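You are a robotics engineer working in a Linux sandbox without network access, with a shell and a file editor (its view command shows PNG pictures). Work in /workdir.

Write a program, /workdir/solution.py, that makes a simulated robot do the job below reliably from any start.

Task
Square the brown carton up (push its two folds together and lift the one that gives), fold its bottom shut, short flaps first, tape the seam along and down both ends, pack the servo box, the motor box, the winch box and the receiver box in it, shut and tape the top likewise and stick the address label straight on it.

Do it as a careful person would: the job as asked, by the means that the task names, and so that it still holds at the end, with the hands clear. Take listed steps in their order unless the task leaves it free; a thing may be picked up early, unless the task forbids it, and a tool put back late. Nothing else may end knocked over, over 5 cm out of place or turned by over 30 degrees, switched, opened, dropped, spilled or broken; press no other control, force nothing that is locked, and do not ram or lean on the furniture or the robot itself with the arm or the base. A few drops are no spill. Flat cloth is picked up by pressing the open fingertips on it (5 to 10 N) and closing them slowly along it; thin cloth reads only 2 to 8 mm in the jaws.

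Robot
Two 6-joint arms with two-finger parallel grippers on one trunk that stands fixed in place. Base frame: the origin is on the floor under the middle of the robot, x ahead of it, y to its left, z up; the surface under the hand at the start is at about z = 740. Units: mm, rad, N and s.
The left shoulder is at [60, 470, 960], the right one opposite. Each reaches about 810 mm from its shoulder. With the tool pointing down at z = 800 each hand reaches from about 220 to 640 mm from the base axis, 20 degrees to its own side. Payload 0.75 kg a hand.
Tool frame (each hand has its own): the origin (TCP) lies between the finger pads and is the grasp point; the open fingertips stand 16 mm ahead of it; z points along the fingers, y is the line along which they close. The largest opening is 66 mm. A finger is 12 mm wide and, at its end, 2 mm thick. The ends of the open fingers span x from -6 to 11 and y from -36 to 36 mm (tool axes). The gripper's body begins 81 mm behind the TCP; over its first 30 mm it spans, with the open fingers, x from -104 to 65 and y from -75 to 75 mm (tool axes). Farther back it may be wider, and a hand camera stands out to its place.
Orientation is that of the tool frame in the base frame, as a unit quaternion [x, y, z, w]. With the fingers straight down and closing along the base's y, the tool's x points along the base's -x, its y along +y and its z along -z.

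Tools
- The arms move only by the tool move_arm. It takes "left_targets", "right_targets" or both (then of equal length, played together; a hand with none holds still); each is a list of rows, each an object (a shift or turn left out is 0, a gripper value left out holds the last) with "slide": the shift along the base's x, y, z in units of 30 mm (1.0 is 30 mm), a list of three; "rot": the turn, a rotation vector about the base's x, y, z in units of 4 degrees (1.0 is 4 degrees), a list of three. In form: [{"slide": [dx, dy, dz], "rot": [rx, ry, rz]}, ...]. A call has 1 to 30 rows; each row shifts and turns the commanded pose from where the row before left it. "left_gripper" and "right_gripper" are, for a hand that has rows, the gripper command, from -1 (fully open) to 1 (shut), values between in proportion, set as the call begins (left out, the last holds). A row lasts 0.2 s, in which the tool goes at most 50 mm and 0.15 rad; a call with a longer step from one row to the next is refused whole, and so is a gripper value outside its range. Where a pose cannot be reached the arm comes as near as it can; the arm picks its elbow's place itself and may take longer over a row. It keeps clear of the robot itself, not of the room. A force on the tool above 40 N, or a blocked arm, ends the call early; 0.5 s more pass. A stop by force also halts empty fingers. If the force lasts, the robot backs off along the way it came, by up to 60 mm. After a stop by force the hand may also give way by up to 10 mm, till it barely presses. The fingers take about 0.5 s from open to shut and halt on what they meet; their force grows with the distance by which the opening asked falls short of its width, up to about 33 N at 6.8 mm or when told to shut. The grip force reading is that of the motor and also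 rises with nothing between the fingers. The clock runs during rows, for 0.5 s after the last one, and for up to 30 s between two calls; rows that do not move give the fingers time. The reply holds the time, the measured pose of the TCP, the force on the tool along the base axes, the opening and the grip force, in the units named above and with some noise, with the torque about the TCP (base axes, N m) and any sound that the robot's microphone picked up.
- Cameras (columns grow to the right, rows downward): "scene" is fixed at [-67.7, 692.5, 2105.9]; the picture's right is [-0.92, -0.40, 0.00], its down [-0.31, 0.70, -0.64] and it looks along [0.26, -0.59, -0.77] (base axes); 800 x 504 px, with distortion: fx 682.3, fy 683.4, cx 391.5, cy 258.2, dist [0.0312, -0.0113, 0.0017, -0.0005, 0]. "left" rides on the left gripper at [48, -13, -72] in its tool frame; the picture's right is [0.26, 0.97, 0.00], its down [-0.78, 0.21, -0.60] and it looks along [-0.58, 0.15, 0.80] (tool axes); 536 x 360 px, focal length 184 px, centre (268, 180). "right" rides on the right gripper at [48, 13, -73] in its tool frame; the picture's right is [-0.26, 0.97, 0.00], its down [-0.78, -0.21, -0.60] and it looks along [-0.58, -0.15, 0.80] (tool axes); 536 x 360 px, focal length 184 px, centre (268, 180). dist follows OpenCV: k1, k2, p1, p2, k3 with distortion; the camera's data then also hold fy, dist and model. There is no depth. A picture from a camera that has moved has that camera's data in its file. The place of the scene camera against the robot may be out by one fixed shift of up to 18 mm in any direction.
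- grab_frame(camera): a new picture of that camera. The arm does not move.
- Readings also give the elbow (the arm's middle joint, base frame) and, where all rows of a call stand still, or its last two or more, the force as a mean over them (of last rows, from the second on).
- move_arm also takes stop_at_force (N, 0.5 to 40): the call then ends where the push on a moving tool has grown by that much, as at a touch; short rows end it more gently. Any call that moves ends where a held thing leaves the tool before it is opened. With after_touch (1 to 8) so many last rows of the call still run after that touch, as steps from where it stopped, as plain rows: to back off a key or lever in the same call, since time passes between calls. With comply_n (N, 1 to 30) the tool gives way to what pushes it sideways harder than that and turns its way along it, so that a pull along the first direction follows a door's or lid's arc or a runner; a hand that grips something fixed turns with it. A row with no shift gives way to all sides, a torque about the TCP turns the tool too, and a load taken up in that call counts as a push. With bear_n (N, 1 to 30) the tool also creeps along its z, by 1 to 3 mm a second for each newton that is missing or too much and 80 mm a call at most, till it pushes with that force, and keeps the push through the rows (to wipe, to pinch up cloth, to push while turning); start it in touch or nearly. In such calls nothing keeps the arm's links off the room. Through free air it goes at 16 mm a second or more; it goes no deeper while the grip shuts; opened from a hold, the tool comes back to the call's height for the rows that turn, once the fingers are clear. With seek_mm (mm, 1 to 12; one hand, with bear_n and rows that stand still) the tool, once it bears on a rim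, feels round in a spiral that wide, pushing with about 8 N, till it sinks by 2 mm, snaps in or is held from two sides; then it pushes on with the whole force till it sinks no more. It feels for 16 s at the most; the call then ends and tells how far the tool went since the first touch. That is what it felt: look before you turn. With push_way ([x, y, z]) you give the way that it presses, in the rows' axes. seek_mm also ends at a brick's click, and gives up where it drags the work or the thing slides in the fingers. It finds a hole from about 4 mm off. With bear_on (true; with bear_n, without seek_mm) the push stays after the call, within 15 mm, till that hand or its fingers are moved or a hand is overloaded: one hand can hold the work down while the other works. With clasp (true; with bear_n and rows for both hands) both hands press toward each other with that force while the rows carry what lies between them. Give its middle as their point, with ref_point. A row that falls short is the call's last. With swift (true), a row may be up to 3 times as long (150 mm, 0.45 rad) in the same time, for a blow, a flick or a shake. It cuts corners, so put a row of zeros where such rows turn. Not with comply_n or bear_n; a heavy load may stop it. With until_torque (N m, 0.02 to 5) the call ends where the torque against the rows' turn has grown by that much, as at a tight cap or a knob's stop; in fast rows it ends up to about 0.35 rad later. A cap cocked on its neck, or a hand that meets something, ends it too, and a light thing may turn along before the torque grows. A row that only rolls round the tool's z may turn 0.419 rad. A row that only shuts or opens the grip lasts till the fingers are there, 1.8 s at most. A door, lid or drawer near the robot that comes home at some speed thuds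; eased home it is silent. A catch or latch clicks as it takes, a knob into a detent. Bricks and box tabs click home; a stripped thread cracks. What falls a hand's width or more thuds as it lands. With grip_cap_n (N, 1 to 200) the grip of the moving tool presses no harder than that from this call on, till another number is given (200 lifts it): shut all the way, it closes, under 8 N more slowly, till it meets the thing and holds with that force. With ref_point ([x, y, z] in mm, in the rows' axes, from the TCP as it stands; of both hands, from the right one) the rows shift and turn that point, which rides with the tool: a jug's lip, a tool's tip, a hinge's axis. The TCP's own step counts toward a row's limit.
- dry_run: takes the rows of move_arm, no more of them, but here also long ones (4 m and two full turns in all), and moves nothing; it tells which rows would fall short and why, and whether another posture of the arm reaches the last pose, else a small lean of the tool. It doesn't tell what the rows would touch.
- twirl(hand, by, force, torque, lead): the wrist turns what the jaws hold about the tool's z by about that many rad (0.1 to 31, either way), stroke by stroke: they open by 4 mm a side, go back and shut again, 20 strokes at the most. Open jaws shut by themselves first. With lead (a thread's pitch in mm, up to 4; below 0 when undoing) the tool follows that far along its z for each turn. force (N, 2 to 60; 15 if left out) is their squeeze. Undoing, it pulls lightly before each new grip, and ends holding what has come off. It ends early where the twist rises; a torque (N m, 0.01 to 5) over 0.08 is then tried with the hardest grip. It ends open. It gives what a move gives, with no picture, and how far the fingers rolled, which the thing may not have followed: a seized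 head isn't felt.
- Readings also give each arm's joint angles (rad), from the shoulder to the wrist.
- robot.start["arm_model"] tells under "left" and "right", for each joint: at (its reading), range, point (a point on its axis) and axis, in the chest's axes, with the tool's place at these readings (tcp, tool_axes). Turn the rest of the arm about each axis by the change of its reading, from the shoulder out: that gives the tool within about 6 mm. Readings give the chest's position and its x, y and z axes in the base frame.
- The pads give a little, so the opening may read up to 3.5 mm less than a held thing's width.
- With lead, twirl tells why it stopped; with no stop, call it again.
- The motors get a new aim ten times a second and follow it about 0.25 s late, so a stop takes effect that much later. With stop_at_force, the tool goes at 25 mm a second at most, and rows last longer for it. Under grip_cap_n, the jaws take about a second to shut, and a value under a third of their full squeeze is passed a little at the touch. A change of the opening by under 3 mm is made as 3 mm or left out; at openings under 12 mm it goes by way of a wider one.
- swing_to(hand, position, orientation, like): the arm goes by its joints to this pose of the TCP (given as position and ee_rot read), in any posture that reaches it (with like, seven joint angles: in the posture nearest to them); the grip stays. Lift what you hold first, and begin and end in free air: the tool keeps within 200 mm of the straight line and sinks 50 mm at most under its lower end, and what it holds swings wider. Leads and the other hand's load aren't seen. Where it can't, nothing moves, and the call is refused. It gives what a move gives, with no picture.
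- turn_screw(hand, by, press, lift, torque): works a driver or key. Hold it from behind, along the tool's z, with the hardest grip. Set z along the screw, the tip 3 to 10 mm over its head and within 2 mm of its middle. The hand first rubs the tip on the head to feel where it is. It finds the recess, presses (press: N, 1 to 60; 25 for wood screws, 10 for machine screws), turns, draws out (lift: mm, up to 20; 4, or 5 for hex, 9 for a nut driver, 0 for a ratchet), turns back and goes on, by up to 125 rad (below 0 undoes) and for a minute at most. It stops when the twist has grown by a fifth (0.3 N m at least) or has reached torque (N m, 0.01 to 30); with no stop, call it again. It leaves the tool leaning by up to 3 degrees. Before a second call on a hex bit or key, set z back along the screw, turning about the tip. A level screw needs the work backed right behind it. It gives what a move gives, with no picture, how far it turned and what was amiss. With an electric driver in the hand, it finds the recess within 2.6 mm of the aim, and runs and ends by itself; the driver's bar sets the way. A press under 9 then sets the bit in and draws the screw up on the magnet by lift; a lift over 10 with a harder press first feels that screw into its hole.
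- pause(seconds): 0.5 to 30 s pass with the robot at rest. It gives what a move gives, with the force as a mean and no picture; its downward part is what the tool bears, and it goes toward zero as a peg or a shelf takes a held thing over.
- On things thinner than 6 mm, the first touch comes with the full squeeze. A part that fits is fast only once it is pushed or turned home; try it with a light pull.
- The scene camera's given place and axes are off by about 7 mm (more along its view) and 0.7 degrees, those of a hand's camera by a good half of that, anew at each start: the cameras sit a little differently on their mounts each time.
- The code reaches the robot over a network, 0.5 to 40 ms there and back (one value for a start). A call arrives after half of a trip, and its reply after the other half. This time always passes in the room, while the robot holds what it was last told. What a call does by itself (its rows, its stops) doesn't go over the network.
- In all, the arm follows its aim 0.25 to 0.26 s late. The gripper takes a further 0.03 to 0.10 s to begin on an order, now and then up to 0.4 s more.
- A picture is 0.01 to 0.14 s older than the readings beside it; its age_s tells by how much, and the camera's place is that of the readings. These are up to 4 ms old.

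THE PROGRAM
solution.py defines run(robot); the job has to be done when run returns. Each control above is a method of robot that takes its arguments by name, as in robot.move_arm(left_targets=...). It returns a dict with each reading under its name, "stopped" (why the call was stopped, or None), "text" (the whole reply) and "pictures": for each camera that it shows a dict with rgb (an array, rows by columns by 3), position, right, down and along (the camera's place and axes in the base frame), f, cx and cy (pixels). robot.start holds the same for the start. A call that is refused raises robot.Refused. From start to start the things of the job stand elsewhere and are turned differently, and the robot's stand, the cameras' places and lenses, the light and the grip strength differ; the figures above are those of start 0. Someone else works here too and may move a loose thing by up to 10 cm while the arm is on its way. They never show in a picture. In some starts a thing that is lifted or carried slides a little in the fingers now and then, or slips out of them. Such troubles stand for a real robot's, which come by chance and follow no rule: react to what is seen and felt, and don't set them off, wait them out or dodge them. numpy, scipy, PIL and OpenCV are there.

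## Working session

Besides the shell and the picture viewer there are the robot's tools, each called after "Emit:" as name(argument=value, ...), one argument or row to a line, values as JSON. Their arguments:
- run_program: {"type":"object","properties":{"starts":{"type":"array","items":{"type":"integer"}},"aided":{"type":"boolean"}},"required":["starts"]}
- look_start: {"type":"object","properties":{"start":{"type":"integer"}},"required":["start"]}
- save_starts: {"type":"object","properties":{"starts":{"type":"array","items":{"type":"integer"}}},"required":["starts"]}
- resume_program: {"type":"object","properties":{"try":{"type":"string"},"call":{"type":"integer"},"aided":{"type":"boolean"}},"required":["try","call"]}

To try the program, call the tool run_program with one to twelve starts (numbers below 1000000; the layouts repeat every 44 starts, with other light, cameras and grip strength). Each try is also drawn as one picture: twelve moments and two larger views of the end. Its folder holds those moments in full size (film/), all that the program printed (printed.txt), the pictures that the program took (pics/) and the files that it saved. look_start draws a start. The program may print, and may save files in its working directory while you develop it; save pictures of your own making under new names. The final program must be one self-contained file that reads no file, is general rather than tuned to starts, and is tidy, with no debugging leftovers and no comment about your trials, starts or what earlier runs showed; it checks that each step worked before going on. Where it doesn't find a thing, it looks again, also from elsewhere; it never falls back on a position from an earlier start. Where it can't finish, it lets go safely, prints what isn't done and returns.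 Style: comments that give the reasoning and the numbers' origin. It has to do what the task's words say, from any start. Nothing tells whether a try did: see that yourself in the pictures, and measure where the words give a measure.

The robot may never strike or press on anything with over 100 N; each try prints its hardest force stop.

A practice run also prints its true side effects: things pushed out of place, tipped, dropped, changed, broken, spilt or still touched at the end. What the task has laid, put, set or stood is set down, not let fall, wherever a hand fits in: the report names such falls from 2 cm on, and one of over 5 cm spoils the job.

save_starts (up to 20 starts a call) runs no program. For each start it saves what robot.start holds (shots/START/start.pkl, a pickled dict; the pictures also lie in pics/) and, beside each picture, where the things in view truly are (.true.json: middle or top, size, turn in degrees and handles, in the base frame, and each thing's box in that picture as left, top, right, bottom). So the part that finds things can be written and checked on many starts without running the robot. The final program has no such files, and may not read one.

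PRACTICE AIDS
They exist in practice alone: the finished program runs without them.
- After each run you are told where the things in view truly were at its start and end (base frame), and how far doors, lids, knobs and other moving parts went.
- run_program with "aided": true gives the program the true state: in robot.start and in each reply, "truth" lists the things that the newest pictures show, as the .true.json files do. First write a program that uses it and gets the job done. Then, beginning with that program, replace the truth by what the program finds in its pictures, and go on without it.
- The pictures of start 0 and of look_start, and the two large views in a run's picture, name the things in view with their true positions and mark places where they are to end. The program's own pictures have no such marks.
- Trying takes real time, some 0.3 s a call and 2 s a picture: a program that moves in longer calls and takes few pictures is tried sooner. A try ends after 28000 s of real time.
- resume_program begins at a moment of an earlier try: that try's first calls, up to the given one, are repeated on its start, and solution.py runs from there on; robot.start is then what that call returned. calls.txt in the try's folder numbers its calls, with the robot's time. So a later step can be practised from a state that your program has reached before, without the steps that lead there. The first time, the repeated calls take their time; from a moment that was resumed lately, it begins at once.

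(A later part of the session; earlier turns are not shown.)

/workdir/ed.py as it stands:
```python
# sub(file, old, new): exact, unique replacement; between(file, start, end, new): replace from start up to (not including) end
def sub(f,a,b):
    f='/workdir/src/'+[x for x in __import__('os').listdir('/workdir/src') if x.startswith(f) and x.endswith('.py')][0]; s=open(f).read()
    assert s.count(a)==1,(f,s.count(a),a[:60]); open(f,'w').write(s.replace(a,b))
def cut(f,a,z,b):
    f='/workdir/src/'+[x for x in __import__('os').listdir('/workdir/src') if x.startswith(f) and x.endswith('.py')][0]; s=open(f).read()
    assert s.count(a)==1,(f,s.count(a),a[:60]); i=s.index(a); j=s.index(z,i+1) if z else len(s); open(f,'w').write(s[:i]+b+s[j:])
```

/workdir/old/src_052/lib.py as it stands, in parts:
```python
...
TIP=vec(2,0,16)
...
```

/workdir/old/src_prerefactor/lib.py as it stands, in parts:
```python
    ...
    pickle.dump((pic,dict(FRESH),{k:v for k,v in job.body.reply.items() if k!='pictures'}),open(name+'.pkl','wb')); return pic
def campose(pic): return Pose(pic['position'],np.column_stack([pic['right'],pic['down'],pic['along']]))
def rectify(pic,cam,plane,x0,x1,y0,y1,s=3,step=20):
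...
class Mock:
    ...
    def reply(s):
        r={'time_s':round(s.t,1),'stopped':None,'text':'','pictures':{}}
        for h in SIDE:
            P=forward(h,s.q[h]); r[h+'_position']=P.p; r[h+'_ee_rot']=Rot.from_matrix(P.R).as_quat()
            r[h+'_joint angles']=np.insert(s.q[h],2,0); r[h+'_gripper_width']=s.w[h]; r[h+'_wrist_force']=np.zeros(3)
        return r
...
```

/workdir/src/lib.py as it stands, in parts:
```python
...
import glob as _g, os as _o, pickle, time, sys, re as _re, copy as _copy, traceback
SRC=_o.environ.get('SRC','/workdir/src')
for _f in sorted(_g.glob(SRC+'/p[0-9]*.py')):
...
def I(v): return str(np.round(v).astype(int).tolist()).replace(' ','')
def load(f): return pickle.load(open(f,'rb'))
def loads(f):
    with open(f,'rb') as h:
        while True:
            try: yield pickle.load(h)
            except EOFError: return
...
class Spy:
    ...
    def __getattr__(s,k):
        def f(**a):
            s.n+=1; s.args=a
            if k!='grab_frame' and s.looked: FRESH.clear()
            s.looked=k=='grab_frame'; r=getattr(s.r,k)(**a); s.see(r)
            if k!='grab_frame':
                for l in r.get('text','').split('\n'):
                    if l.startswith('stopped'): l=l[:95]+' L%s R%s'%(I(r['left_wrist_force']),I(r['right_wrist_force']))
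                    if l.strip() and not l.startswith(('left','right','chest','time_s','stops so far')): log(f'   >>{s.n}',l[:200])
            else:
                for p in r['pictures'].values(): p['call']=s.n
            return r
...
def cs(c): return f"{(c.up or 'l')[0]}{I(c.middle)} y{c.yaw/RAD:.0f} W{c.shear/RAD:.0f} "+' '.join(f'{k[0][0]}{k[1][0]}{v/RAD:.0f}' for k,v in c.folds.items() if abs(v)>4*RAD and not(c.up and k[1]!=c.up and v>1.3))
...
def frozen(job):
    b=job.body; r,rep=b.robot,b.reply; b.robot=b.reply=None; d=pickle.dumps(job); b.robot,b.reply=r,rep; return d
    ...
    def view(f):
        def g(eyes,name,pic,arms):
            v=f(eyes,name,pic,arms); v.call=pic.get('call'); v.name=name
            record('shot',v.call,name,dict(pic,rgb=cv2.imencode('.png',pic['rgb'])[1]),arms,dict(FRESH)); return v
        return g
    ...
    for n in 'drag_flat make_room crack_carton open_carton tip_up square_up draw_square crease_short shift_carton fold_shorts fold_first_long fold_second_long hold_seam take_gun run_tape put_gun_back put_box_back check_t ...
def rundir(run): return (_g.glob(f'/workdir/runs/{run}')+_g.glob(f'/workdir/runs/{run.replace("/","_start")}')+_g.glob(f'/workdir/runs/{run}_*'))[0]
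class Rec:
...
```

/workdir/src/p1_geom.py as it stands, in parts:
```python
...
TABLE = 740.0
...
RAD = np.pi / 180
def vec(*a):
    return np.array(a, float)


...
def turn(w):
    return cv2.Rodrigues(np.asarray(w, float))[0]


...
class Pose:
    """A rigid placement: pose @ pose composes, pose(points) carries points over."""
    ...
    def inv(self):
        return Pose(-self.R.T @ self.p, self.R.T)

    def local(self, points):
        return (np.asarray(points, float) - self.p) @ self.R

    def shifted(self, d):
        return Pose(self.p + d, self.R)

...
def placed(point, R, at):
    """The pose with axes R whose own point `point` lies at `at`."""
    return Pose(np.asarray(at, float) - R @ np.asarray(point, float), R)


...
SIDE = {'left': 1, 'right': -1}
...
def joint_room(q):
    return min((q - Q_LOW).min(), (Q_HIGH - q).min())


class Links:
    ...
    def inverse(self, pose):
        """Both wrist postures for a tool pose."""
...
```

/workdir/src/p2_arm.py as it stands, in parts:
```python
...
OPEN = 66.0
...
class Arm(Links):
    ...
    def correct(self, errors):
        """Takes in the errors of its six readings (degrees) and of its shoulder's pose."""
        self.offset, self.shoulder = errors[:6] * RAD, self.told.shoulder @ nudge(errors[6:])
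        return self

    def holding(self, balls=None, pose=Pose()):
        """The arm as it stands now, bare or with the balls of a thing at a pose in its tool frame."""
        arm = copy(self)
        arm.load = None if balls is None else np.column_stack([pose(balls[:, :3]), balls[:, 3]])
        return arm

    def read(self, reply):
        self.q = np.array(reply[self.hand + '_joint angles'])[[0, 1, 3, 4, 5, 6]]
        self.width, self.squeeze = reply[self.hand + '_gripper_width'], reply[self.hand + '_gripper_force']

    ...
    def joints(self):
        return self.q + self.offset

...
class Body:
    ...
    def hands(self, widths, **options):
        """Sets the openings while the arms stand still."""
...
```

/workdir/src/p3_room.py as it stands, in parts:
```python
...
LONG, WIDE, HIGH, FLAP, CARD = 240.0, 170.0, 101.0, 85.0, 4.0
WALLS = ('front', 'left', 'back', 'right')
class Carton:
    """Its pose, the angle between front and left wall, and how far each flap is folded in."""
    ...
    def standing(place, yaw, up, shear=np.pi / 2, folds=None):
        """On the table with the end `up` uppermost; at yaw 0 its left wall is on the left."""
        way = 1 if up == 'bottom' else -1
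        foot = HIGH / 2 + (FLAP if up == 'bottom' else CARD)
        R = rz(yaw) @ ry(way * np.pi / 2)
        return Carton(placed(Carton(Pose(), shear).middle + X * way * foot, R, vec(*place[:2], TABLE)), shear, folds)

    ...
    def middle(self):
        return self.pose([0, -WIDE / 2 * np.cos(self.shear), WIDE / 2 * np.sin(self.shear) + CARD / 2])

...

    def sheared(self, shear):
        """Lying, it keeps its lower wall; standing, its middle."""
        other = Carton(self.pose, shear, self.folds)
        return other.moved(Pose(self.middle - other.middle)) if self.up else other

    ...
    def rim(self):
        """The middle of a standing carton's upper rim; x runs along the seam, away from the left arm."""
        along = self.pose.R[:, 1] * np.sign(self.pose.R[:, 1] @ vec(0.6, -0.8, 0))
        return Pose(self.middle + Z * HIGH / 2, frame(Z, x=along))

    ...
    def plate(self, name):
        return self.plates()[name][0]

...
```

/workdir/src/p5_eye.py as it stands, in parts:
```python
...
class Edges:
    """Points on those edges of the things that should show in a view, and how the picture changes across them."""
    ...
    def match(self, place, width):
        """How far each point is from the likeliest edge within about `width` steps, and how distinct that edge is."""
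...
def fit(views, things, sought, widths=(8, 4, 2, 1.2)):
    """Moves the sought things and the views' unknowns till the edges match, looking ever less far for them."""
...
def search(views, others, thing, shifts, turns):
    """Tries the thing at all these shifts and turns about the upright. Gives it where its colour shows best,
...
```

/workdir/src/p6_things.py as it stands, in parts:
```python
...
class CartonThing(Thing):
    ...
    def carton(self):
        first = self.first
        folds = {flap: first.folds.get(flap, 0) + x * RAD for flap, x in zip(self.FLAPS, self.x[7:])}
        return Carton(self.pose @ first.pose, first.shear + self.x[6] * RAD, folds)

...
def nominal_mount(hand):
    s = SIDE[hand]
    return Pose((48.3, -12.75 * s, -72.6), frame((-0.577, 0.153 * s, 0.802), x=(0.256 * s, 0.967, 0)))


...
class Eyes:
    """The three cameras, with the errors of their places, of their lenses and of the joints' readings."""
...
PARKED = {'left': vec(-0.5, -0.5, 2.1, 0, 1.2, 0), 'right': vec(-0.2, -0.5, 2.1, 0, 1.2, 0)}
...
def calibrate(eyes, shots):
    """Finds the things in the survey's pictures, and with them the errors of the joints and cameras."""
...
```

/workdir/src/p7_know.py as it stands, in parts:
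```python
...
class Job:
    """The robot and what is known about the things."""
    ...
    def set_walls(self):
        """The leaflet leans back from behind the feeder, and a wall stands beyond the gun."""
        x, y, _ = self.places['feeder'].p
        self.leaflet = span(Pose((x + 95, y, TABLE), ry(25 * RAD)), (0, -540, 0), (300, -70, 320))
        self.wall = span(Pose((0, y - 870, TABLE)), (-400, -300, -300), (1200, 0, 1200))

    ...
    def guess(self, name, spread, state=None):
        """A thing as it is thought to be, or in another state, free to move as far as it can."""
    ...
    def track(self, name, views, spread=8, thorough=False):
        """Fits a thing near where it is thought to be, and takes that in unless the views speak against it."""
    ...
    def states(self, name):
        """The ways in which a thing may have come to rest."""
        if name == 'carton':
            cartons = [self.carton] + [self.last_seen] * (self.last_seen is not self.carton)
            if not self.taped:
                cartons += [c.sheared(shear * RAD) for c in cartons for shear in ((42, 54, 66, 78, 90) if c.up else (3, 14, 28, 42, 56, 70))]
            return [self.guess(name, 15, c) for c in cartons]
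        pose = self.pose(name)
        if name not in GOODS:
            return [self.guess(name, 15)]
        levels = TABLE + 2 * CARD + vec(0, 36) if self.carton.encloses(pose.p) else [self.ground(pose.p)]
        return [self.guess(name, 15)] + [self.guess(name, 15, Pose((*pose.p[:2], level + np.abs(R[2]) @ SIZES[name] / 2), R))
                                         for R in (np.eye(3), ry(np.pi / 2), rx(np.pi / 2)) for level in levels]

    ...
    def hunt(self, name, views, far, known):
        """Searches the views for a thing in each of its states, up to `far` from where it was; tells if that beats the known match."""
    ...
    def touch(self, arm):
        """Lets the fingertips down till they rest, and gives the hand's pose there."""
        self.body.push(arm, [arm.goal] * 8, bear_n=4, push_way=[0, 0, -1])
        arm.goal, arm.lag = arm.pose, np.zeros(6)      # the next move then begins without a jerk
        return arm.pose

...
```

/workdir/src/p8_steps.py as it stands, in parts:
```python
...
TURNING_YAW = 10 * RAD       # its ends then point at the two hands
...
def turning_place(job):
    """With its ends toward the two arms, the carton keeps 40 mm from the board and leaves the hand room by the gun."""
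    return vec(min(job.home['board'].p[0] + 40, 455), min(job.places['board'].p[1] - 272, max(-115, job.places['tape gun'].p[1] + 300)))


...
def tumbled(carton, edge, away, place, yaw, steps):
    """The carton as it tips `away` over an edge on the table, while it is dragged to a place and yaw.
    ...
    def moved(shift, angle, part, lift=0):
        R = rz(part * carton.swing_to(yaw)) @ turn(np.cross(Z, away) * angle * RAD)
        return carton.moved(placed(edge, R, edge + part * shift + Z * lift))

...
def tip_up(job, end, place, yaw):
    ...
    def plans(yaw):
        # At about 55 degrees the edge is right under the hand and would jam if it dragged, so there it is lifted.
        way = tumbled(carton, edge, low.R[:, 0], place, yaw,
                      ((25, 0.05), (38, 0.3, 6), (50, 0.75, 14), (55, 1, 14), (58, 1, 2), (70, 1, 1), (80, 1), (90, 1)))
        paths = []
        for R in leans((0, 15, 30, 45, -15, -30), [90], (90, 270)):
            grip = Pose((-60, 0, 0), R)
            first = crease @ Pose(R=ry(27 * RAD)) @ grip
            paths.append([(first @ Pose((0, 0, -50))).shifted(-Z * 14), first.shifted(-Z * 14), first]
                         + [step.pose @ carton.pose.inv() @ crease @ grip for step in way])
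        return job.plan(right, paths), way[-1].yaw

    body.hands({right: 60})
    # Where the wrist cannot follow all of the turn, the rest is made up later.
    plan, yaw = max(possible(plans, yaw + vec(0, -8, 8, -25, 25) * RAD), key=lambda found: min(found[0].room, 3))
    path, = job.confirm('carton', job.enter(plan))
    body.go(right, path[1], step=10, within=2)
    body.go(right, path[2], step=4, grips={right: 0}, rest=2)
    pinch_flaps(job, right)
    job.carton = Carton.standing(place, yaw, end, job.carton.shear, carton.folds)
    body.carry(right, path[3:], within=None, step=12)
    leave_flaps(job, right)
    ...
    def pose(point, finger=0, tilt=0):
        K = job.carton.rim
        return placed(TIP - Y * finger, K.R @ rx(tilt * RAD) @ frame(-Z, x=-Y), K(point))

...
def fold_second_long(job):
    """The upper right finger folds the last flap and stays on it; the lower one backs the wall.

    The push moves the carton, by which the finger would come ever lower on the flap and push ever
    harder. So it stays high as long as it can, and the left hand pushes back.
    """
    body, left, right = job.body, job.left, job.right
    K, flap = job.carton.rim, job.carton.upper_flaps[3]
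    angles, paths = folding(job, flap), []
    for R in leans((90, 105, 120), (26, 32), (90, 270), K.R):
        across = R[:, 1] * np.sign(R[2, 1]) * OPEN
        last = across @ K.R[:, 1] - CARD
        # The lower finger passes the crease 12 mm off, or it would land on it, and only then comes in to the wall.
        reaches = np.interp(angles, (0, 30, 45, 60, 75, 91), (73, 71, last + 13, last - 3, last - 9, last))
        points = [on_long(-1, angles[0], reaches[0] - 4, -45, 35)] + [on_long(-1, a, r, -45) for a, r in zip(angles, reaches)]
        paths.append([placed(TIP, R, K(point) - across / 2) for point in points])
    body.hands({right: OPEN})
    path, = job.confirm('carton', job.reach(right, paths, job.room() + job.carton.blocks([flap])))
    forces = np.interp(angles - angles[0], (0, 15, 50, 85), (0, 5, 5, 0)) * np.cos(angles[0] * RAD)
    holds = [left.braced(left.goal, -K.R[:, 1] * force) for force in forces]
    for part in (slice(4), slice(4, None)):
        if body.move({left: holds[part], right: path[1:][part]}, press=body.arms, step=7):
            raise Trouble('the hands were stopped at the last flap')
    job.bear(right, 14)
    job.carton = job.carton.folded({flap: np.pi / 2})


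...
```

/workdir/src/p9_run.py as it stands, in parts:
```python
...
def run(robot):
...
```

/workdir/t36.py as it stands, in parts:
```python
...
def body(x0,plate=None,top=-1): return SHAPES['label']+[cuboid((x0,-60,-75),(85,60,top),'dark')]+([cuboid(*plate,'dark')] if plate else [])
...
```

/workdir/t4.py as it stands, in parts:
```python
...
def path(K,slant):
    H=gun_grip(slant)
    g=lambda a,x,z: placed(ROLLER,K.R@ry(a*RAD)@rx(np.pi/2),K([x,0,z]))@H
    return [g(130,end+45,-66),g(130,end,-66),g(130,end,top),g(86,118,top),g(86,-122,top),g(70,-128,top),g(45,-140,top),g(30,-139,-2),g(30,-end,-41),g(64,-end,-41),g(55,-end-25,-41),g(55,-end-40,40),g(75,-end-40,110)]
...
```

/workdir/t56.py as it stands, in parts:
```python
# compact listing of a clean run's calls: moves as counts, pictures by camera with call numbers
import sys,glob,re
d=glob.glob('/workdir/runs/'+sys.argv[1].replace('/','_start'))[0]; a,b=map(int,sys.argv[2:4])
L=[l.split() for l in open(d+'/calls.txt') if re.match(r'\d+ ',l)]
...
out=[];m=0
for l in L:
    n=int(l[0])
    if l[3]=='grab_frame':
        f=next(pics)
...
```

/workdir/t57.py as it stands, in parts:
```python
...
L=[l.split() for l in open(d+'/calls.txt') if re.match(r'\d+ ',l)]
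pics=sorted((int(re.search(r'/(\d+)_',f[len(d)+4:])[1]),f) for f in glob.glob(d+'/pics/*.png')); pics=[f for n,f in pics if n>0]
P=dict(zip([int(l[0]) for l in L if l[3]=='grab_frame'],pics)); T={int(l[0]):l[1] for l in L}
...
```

View /workdir/v/a.png

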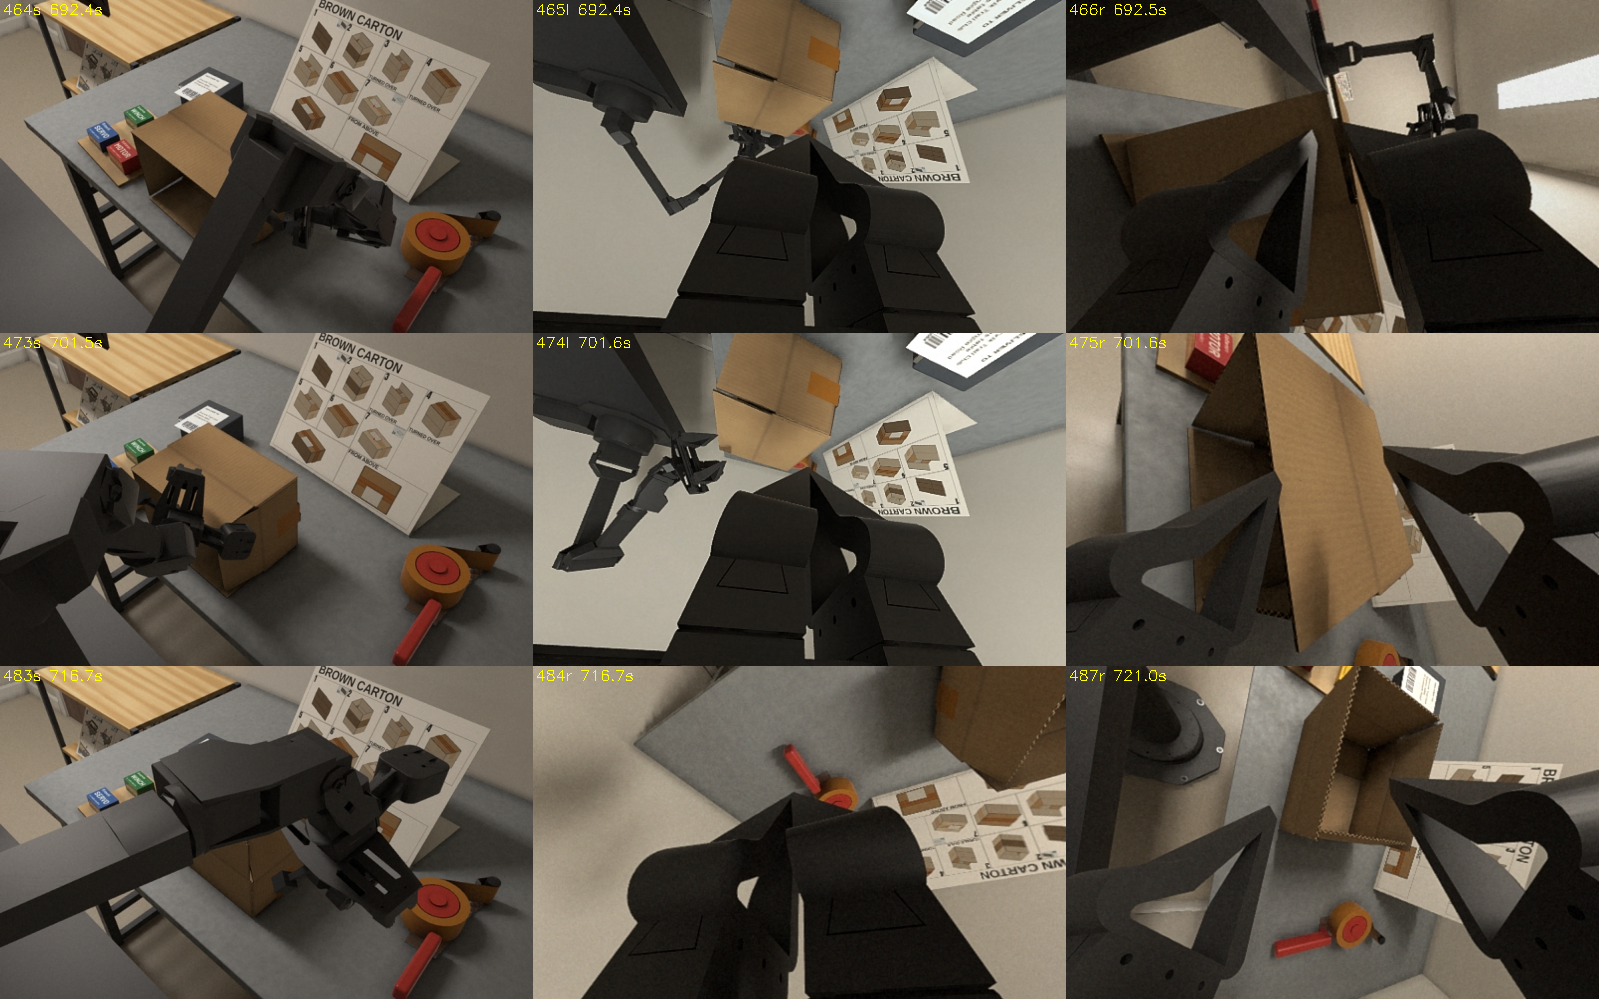

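```bash
cd /workdir && python t56.py 130/29 40 520; echo; python t56.py 130/31 40 971
```

```text
40r [10m] 51s 52l 53r [8m] 62s 63l 64r [8m] 73s 74l 75r [6m] 82s 83l 84r [16m] 101s 102l 103r [2m] 106s 107l 108r [6m] 115s 116l 117r 118s 119l 120r [3m] 124s 125l 126r [7m] 134s 135l 136r [10m] 147s 148l 149r [9m] 159s 160l 161r [5m] 167s 168l 169r [5m] 175s 176l 177r [6m] 184s 185l 186r [3m] 190s 191l 192r [4m] 197s 198l 199r [5m] 205s 206l 207r [4m] 212s 213l 214r [6m] 221s 222l 223r [6m] 230s 231l 232r [4m] 237s 238l 239r <241 swing_to> [4m] 244s 245l 246r [10m] 257s 258l 259r [3m] 263s 264l 265r [17m] 283s 284l 285r [22m] 308s 309l 310r [24m] 335s 336r [5m] 342s 343l 344r [6m] 351s 352l 353r 354s 355l [2m] 358l [1m] 360l [2m] 363r [1m] 365r [1m] 367l 368s 369l 370r 371s 372l 373r [3m] 377s 378l 379r [5m] 385s 386l 387r <390 swing_to> [5m] 393s 394l 395r [17m] 413s 414r [2m] 417s 418r [30m] 449s 450l 451r [5m] 457s 458l 459r [6m] 466s 467l 468r 469s [2m] 472r [5m] 478s 479l [4m] 484s 485l [4m] 490s 491l [8m] 500s 501l [5m] 507s 508l 509r [5m] 515s 516l 517r

40r [6m] 47s 48r [8m] 57s 58r [4m] 63s 64r [6m] 71s 72r [7m] 80s 81l 82r [6m] 89s 90l 91r [8m] 100s 101l 102r [6m] 109s 110l 111r [16m] 128s 129l 130r [3m] 134s 135l 136r [6m] 143s 144l 145r 146s 147l 148r [2m] 151s 152l 153r [5m] 159s 160l 161r [4m] 166s 167l 168r [7m] 176s 177l 178r [5m] 184s 185l 186r [5m] 192s 193l 194r [4m] 199s 200l 201r [2m] 204s 205l 206r [4m] 211s 212l 213r [6m] 220s 221l 222r [3m] 226s 227l 228r [6m] 235s 236l 237r [4m] 242s 243l 244r [5m] 250s 251l 252r <254 swing_to> [3m] 256s 257l 258r [7m] 266s 267r [2m] 270s 271l 272r [17m] 290s 291l 292r [19m] 312s 313l 314r [23m] 338s 339r [5m] 345s 346l 347r [7m] 355s 356l 357r 358s 359l [2m] 362l [1m] 364l [2m] 367r [1m] 369r [1m] 371l 372s 373l 374r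 375s 376l 377r [4m] 382s 383l 384r [5m] 390s 391l 392r <395 swing_to> [4m] 397s 398l 399r [29m] 429s 430l 431r [2m] 434r <437 swing_to> [4m] 439s 440l 441r [6m] 448s 449l 450r 451s 452r <455 swing_to> [7m] 460s 461l [3m] 465s 466l [2m] 469s 470l [8m] 479s 480l [2m] 483s 484l 485r [3m] 489s 490l 491r [1m] 493s 494l 495r 496s 497l 498r [9m] 508s 509l 510r [8m] 519s [2m] 522r [1m] 524l [1m] 526r [1m] 528l [1m] 530s 531l 532r [3m] 536s 537l 538r [3m] 542s 543l 544r 545s 546r [5m] 552s 553l 554r 555s 556l 557r 558s 559l 560r [7m] 568s 569l 570r [4m] 575s 576l 577r [2m] 580s 581l 582r 583s 584r [6m] 591s 592l 593r 594s 595l 596r 597s 598l [5m] 604s 605l [4m] 610s 611l [3m] 615s 616l [8m] 625s 626l [3m] 630s 631l 632r [3m] 636s 637l 638r [5m] 644s 645l 646r 647s 648l 649r [6m] 656s 657l 658r 659s 660l 661r 662s 663l 664r [2m] 667s 668l 669r [5m] 675s 676l 677r [2m] 680s 681l 682r 683s 684l 685r [5m] 691s 692l 693r 694s 695l 696r 697s 698l 699r [2m] 702s 703l 704r [9m] 714s 715l 716r [6m] 723s 724l 725r [2m] 728s 729l 730r [5m] 736s 737l 738r [6m] 745s 746l 747r [3m] 751s 752l 753r [6m] 760s 761l 762r [3m] 766s 767l 768r [6m] 775s 776l 777r <779 swing_to> [4m] 782s 783r [6m] 790s 791r [3m] 795s 796l 797r [16m] 814s 815l 816r [19m] 836s 837l 838r [24m] 863s 864r [4m] 869s 870l 871r [7m] 879s 880l 881r 882s 883l 884r [2m] 887r [2m] 890l [1m] 892l [1m] 894r [1m] 896r [1m] 898l 899s 900l 901r 902s 903l 904r 905s 906l <909 swing_to> [4m] 911s 912l [3m] 916s 917l 918r [1m] 920s 921l 922r [1m] 924r 925s [30m] 956s 957l 958r [2m] 961r 962s <966 swing_to> <969 swing_to>
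```

```bash
cd /workdir && python t57.py 130/29 385,393,394,395,413,414,417,418 4; cp v/a.png v/b.png; sed -n 395,418p runs/130_start29/calls.txt | awk '{printf "%s:%s%s ",$1,$2,substr($4,1,1)}'; python t57.py 130/31 448,451,460,461,465,466,469,470,479,480,483,485,489,491,493,495,496,498,508,510,519,522,530,536,542,545,552,555,558,568 5
```

```text
395:591.3g 396:593.0m 397:594.4m 398:595.1m 399:595.8m 400:597.2m 401:600.1m 402:601.0m 403:603.8m 404:604.9m 405:606.3m 406:608.4m 407:609.5m 408:610.3m 409:611.0m 410:613.1m 411:617.1m 412:622.1m 413:622.1g 414:622.2g 415:624.1m 416:629.4m 417:629.4g 418:629.4g 
```

View /workdir/v/b.png

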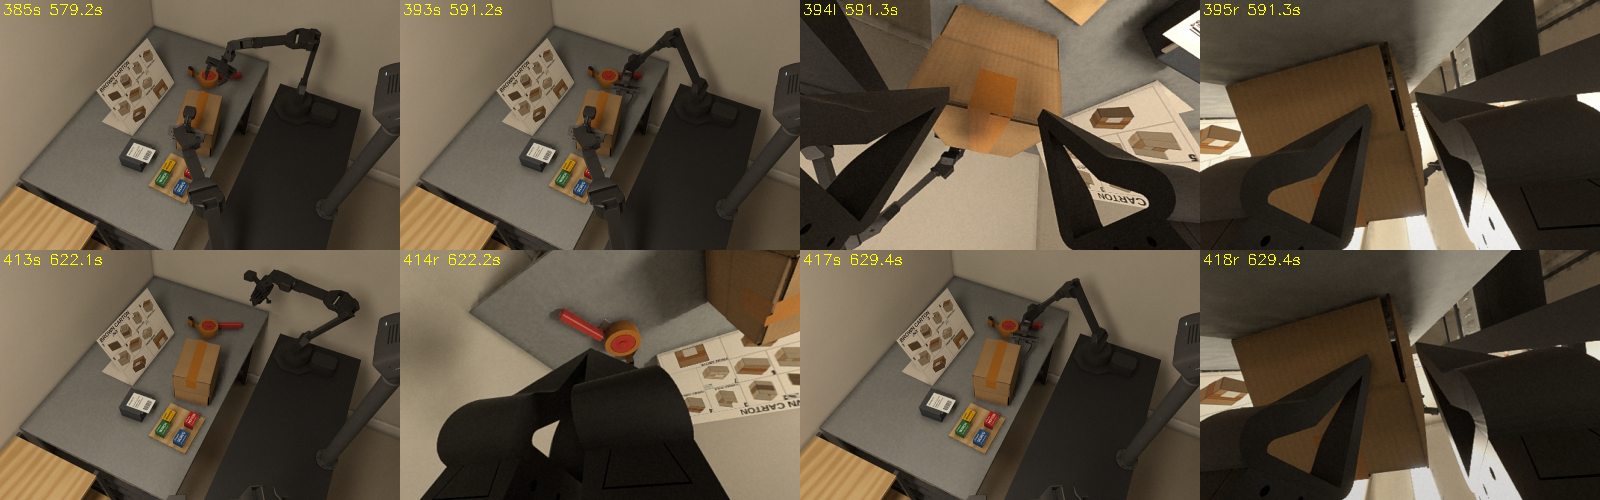

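View /workdir/v/a.png

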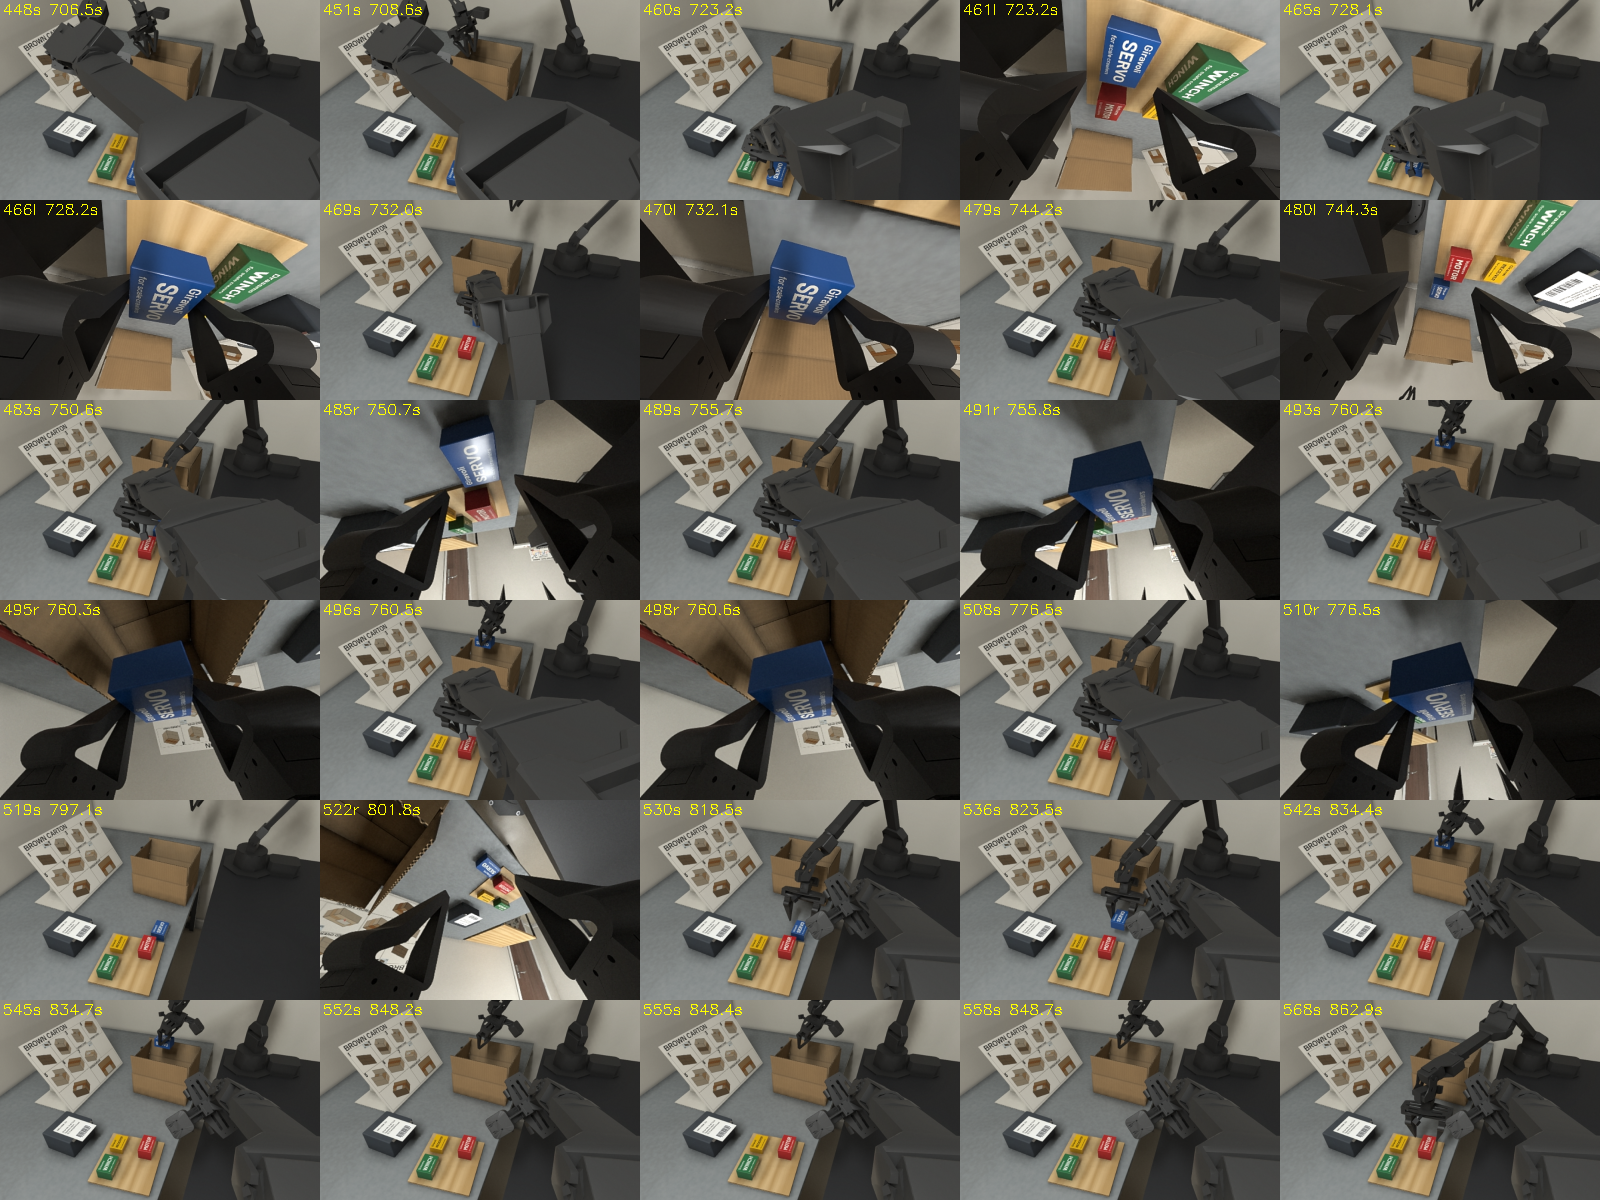

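```bash
cd /workdir && cat > cr.py <<'E'
# a clean run's pictures as shots, for perception offline
import sys,glob,re,json; sys.path.insert(0,'/workdir/src')
from lib import *
class Clean:
    def __init__(s,run):
        d=glob.glob('/workdir/runs/'+run.replace('/','_start'))[0]
        L=[l.split() for l in open(d+'/calls.txt') if re.match(r'\d+ ',l)]
        pics=sorted((int(re.search(r'/(\d+)_',f[len(d)+4:])[1]),f) for f in glob.glob(d+'/pics/*.png')); pics=[f for n,f in pics if n>0]
        s.P=dict(zip([int(l[0]) for l in L if l[3]=='grab_frame'],pics))
    def cam(s,n): return s.P[n].split('_')[-1][:-4]
    def pic(s,n):
        p=json.load(open(s.P[n][:-3]+'json')); p['rgb']=cv2.imread(s.P[n])[...,::-1].copy(); p['call']=n; return p
    def q(s,n,arm,sign=1):
        p=s.pic(n); T=Pose(p['position'],np.column_stack([p[k] for k in('right','down','along')]))@nominal_mount(arm.hand).inv()
        T.R=Rot.from_matrix(T.R).as_matrix(); return max(arm.told.inverse(T),key=lambda q:joint_room(q)+.3*(q[4]*sign>0))
    def shot(s,job,n,widths={},park=False):
        group=[n]
        for step in(1,-1):
            k=n+step
            while k in s.P and abs(k-n)<3: group.append(k); k+=step
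        for arm in job.body.arms:
            own=[k for k in group if s.cam(k)==arm.hand]
            arm.q=s.q(own[0],arm) if own else PARKED[arm.hand]-arm.offset; arm.width=widths.get(arm.hand,66)
        return s.cam(n),s.pic(n),[a.holding() for a in job.body.arms]
    def job(s):
        class R: start={f'{h}_{k}':v for h in SIDE for k,v in(('joint angles',[0]*7),('gripper_width',66),('gripper_force',0))}
        job=Job(R()); job.eyes=Eyes(job.body); job.body.robot=None
        things,m=calibrate(job.eyes,[s.shot(job,n) for n in list(s.P)[:19]])
        for arm in job.body.arms: arm.correct(job.eyes.joints[arm.hand].x)
        job.carton=job.last_seen=things.pop('carton').carton; job.places={n:t.pose for n,t in things.items()}; job.set_walls(); job.home=dict(job.places)
        return job
    def views(s,job,ns,**w):
        vs=[job.eyes.view(*s.shot(job,n,w)) for n in ns]
        for v,n in zip(vs,ns): v.call=n; v.name=s.cam(n)
        return vs
E
cat > t58.py <<'E'
from cr import *
c=Clean('130/30'); job=c.job(); print(cs(job.carton),{n:I(p.p) for n,p in job.places.items()})
job.taped={'bottom'}; job.sealed={'bottom'}
folds={(w,'bottom'):np.pi/2 for w in WALLS}
st=Carton.standing(turning_place(job),TURNING_YAW,'bottom',np.pi/2,folds)
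edge=vec(*st.rim([0,WIDE/2+2,0])[:2],TABLE)
job.carton=job.last_seen=tumbled(st,edge,st.rim.R[:,1],turning_place(job)+(15,0),5*RAD,[(90,1)])[0]
print(cs(job.carton))
for ns,w in(([464,465,466],dict(left=0,right=16)),([473,474,475],dict(left=0,right=60))):
    m=job.track('carton',c.views(job,ns,**w),8,True); print(m,cs(job.carton),{k:round(v/RAD,1) for k,v in job.carton.folds.items() if k[1]=='top'})
    T=job.right.pose; C=job.carton
    for s in(1,-1): print('tip',s,[ (w,I(C.plate((w,'top')).local(T(TIP+Y*30*s)))) for w in('front','back')])
pickle.dump(frozen(job),open('j30.pkl','wb'))
E
time python t58.py
```

```text
l[446,-269,746] y3 W3  {'board': '[424,114,744]', 'servo box': '[381,167,765]', 'motor box': '[373,68,769]', 'winch box': '[475,159,767]', 'receiver box': '[467,60,761]', 'feeder': '[625,99,815]', 'tape gun': '[588,-546,769]'}
l[470,-158,827] y5 W90 fb90 lb90 bb90 rb90
Match(shown=np.float64(275.0), part=np.float64(0.8254545454545454), doubt=np.float64(1.486199148706638), support=np.float64(248.0)) l[484,-164,827] y0 W89 fb90 lb90 bb90 rb90 {('front', 'top'): np.float64(-1.9), ('left', 'top'): np.float64(-0.2), ('back', 'top'): np.float64(-0.4), ('right', 'top'): np.float64(-0.1)}
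tip 1 [('front', '[54,-137,-25]'), ('back', '[51,134,197]')]
tip -1 [('front', '[51,-137,35]'), ('back', '[51,134,137]')]
Match(shown=np.float64(356.0), part=np.float64(0.5814606741573034), doubt=np.float64(1.5251862714776565), support=np.float64(88.5)) l[484,-164,827] y0 W89 fb90 lb90 bb90 rb90 {('front', 'top'): np.float64(-1.9), ('left', 'top'): np.float64(-0.2), ('back', 'top'): np.float64(-0.4), ('right', 'top'): np.float64(-0.1)}
tip 1 [('front', '[65,-20,-61]'), ('back', '[61,18,234]')]
tip -1 [('front', '[89,-18,-6]'), ('back', '[87,15,179]')]
real	0m12.150s
user	0m14.113s
sys	0m0.408s
```

```bash
cd /workdir && python - <<'E'
from ed import *
sub('p8','''            paths.append([(first @ Pose((0, 0, -50))).shifted(-Z * 14), first.shifted(-Z * 14), first]
''','''            # The lower finger comes in 15 mm under the flap; a push on its edge would topple the carton.
            paths.append([(first @ Pose((0, 0, -60))).shifted(-Z * 30), first.shifted(-Z * 16), first]
''')
sub('p8','''    body.hands({right: 60})
    # Where the wrist''','''    body.hands({right: OPEN})
    # Where the wrist''')
sub('p7','''            if not self.taped:
                cartons += [c.sheared(shear * RAD) for c in cartons for shear in ((42, 54, 66, 78, 90) if c.up else (3, 14, 28, 42, 56, 70))]
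''','''            if self.taped:
                cartons += [c.toppled() for c in cartons if not c.up]
            else:
                cartons += [c.sheared(shear * RAD) for c in cartons for shear in ((42, 54, 66, 78, 90) if c.up else (3, 14, 28, 42, 56, 70))]
''')
sub('p3','''    def sheared(self, shear):''','''    def toppled(self):
        """Lying on a wall with its bottom shut, it falls on to that bottom at a touch."""
        away = -self.pose.R[:, 0]
        edge = vec(*self.middle[:2], TABLE) + away * (HIGH / 2 + CARD)
        return self.moved(placed(edge, turn(np.cross(Z, away) * np.pi / 2), edge))

    def sheared(self, shear):''')
E
sed -i 's/def q(s,n,arm,sign=1):/sign={}\n    def q(s,n,arm):\n        sign=s.sign.get(n,1)/' cr.py
cat > t59.py <<'E'
from cr import *
c=Clean('130/30'); job=pickle.loads(load('j30.pkl')); c0=job.carton
for sg in(1,-1):
    c.sign={475:sg}; job.carton=c0
    m=job.track('carton',c.views(job,[473,474,475],left=0,right=60),8,True); print(sg,job.right.q.round(1),'%.0f %.2f'%m[:2],cs(job.carton),{k[0]:round(float(v/RAD),1) for k,v in job.carton.folds.items() if k[1]=='top'})
    T=job.right.pose; C=job.carton
    print('tips',[I(C.plate(('front','top')).local(T(TIP+Y*30*s))) for s in(1,-1)])
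c1=job.carton
for ns,w in(([483,484],dict(right=0)),([487],{}),([490],{}),([492],{})):
    if ns[0]==483: views=[]; job.carton=job.last_seen=c1
    views+=c.views(job,ns,**w); t=time.time()
    m=job.track('carton',views,8,True); print(ns,'%.0f %.2f %.1f %.0f'%m,cs(job.carton))
    if m.part<.75 and job.hunt('carton',views,130,m):
        m=job.track('carton',views,8,True); print('  hunt','%.0f %.2f %.1f %.0f'%m,cs(job.carton),job.carton.up)
    print('  %.0f s'%(time.time()-t))
E
python t59.py
```

```text
1 [ 0.6 -0.   2.6 -0.2 -0.7  2.1] 356 0.58 l[484,-164,827] y0 W89 fb90 lb90 bb90 rb90 {'front': -1.9, 'left': -0.2, 'back': -0.4, 'right': -0.1}
tips ['[65,-20,-61]', '[89,-18,-6]']
-1 [ 0.6 -0.   2.6 -0.2 -0.7  2.1] 356 0.58 l[484,-164,827] y0 W89 fb90 lb90 bb90 rb90 {'front': -1.9, 'left': -0.2, 'back': -0.4, 'right': -0.1}
tips ['[65,-20,-61]', '[89,-18,-6]']
[483, 484] 82 0.21 5.3 -170 l[484,-164,827] y0 W89 fb90 lb90 bb90 rb90
  1 s
[487] 188 0.22 2.6 -304 l[484,-164,827] y0 W89 fb90 lb90 bb90 rb90
  hunt 166 0.94 1.6 273 t[488,-177,795] y-1 W87 rt6 top
  3 s
[490] 238 0.95 1.4 360 t[488,-177,795] y-1 W87 rt12
  2 s
[492] 317 0.96 1.2 462 t[488,-177,795] y-1 W87 rt13
  3 s
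```

```bash
cd /workdir && cat vw.py | head -30; cat > t60.py <<'E'
from cr import *
c=Clean('130/30'); job=pickle.loads(load('j30.pkl'))
def draw(v,things,pic):
    im=cv2.resize(pic['rgb'][...,::-1].copy(),None,fx=1.5,fy=1.5) 
    for th in things:
        e=Edges(v,things,[th],4); ok=e.match(np.zeros(len(e.at)),1.5+e.grain[:,None])[1]>.25
        for p,o,pl in zip(e.at,ok,e.plain): cv2.circle(im,tuple((p*1.5).astype(int)),1 if pl else 2,(0,255,0) if o else (0,0,255),-1)
    return cv2.resize(im,(800,520))
ims=[]
for ns,w in(([464,465,466],dict(left=0,right=16)),([473,474,475],dict(left=0,right=60))):
    vs=c.views(job,ns,**w); th=job.guess('carton',8); m=fit(vs,job.things('carton')+[th],[th])[0]; print(m,cs(th.carton),{k[0]:round(float(v/RAD),1) for k,v in th.carton.folds.items() if k[1]=='top'},[v.unknowns[0].x.round(1) for v in vs])
    ims+=[draw(v,[th],c.pic(v.call)) for v in vs[1:]]
cv2.imwrite('v/a.png',np.vstack([np.hstack(ims[:2]),np.hstack(ims[2:])]))
print({h:u.x.round(1) for h,u in job.eyes.joints.items()})
E
python t60.py
```

```text
# vw.py run:call[:k] ... [raw] : the views of a track record with the fitted model
import sys; sys.path.insert(0,'src'); from lib import *
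ims=[]; raw='raw' in sys.argv; cams=[a[1:] for a in sys.argv if a[0]=='+']
for a in [a for a in sys.argv[1:] if ':' in a]:
    run,n,*k=a.split(':'); R=Rec(run); job,name,views=R.at(int(n),int(k[0]) if k else 0)
    m=job.track(name,views,8,True); thing=job.guess(name,8); things=job.things(name)+[thing]
    for v in views:
        if cams and v.name[0] not in cams[0]: continue
        if raw:
            im=R.shot(v.call)[1]['rgb'][:,:,::-1].copy()
            if v.name=='scene':
                c=v.pixels(job.pose(name).p).astype(int); x=int(np.clip(c[0]-134,0,532)); y=int(np.clip(c[1]-90,0,324)); im=cv2.resize(im[y:y+180,x:x+268],None,fx=2,fy=2,interpolation=cv2.INTER_CUBIC)
            cv2.putText(im,f'{run} {v.call} {v.name}',(4,14),0,.5,(0,255,255)); ims.append(im)
        else: ims.append(draw(v,things,[thing],2 if v.name=='scene' else 1,crop=(536,360),tag=f'{run} {v.call} {v.name} {m.part:.2f}'))
sheet(ims,3 if len(ims)!=4 else 2)
Match(shown=np.float64(306.0), part=np.float64(0.8398692810457516), doubt=np.float64(1.4744168559496034), support=np.float64(240.5)) l[484,-165,827] y0 W89 fb90 lb90 bb90 rb90 {'front': -2.7, 'left': -1.1, 'back': -1.0, 'right': 0.3} [array([ 0.1, -0.4,  0.5,  0. ,  0. ,  0. ]), array([ 0.3,  0.2,  0.1, -0. ,  0. , -0. ]), array([ 0.3, -0.2, -0.1, -0. , -0. , -0. ])]
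Match(shown=np.float64(356.0), part=np.float64(0.5814606741573034), doubt=np.float64(1.5251862714776565), support=np.float64(88.5)) l[484,-168,827] y-1 W88 fb90 lb90 bb90 rb90 {'front': -2.0, 'left': -0.5, 'back': 0.1, 'right': 0.3} [array([ 0.3,  0.5, -0.3,  0. ,  0. ,  0. ]), array([ 0.3,  0.1,  0.1, -0. ,  0.1, -0. ]), array([ 0. , -0. , -0.1,  0. ,  0. ,  0. ])]
{'left': array([-1. ,  0.4, -0.3,  1.3,  2.9, -0.2,  0.8, -0.5,  1.1,  0.1, -0.1,  0. ]), 'right': array([ 1.6, -0.1,  0.4, -3.2, -1.3, -3. , -0.1, -0.5, -0.9, -0.2, -0.1,  0. ])}
```

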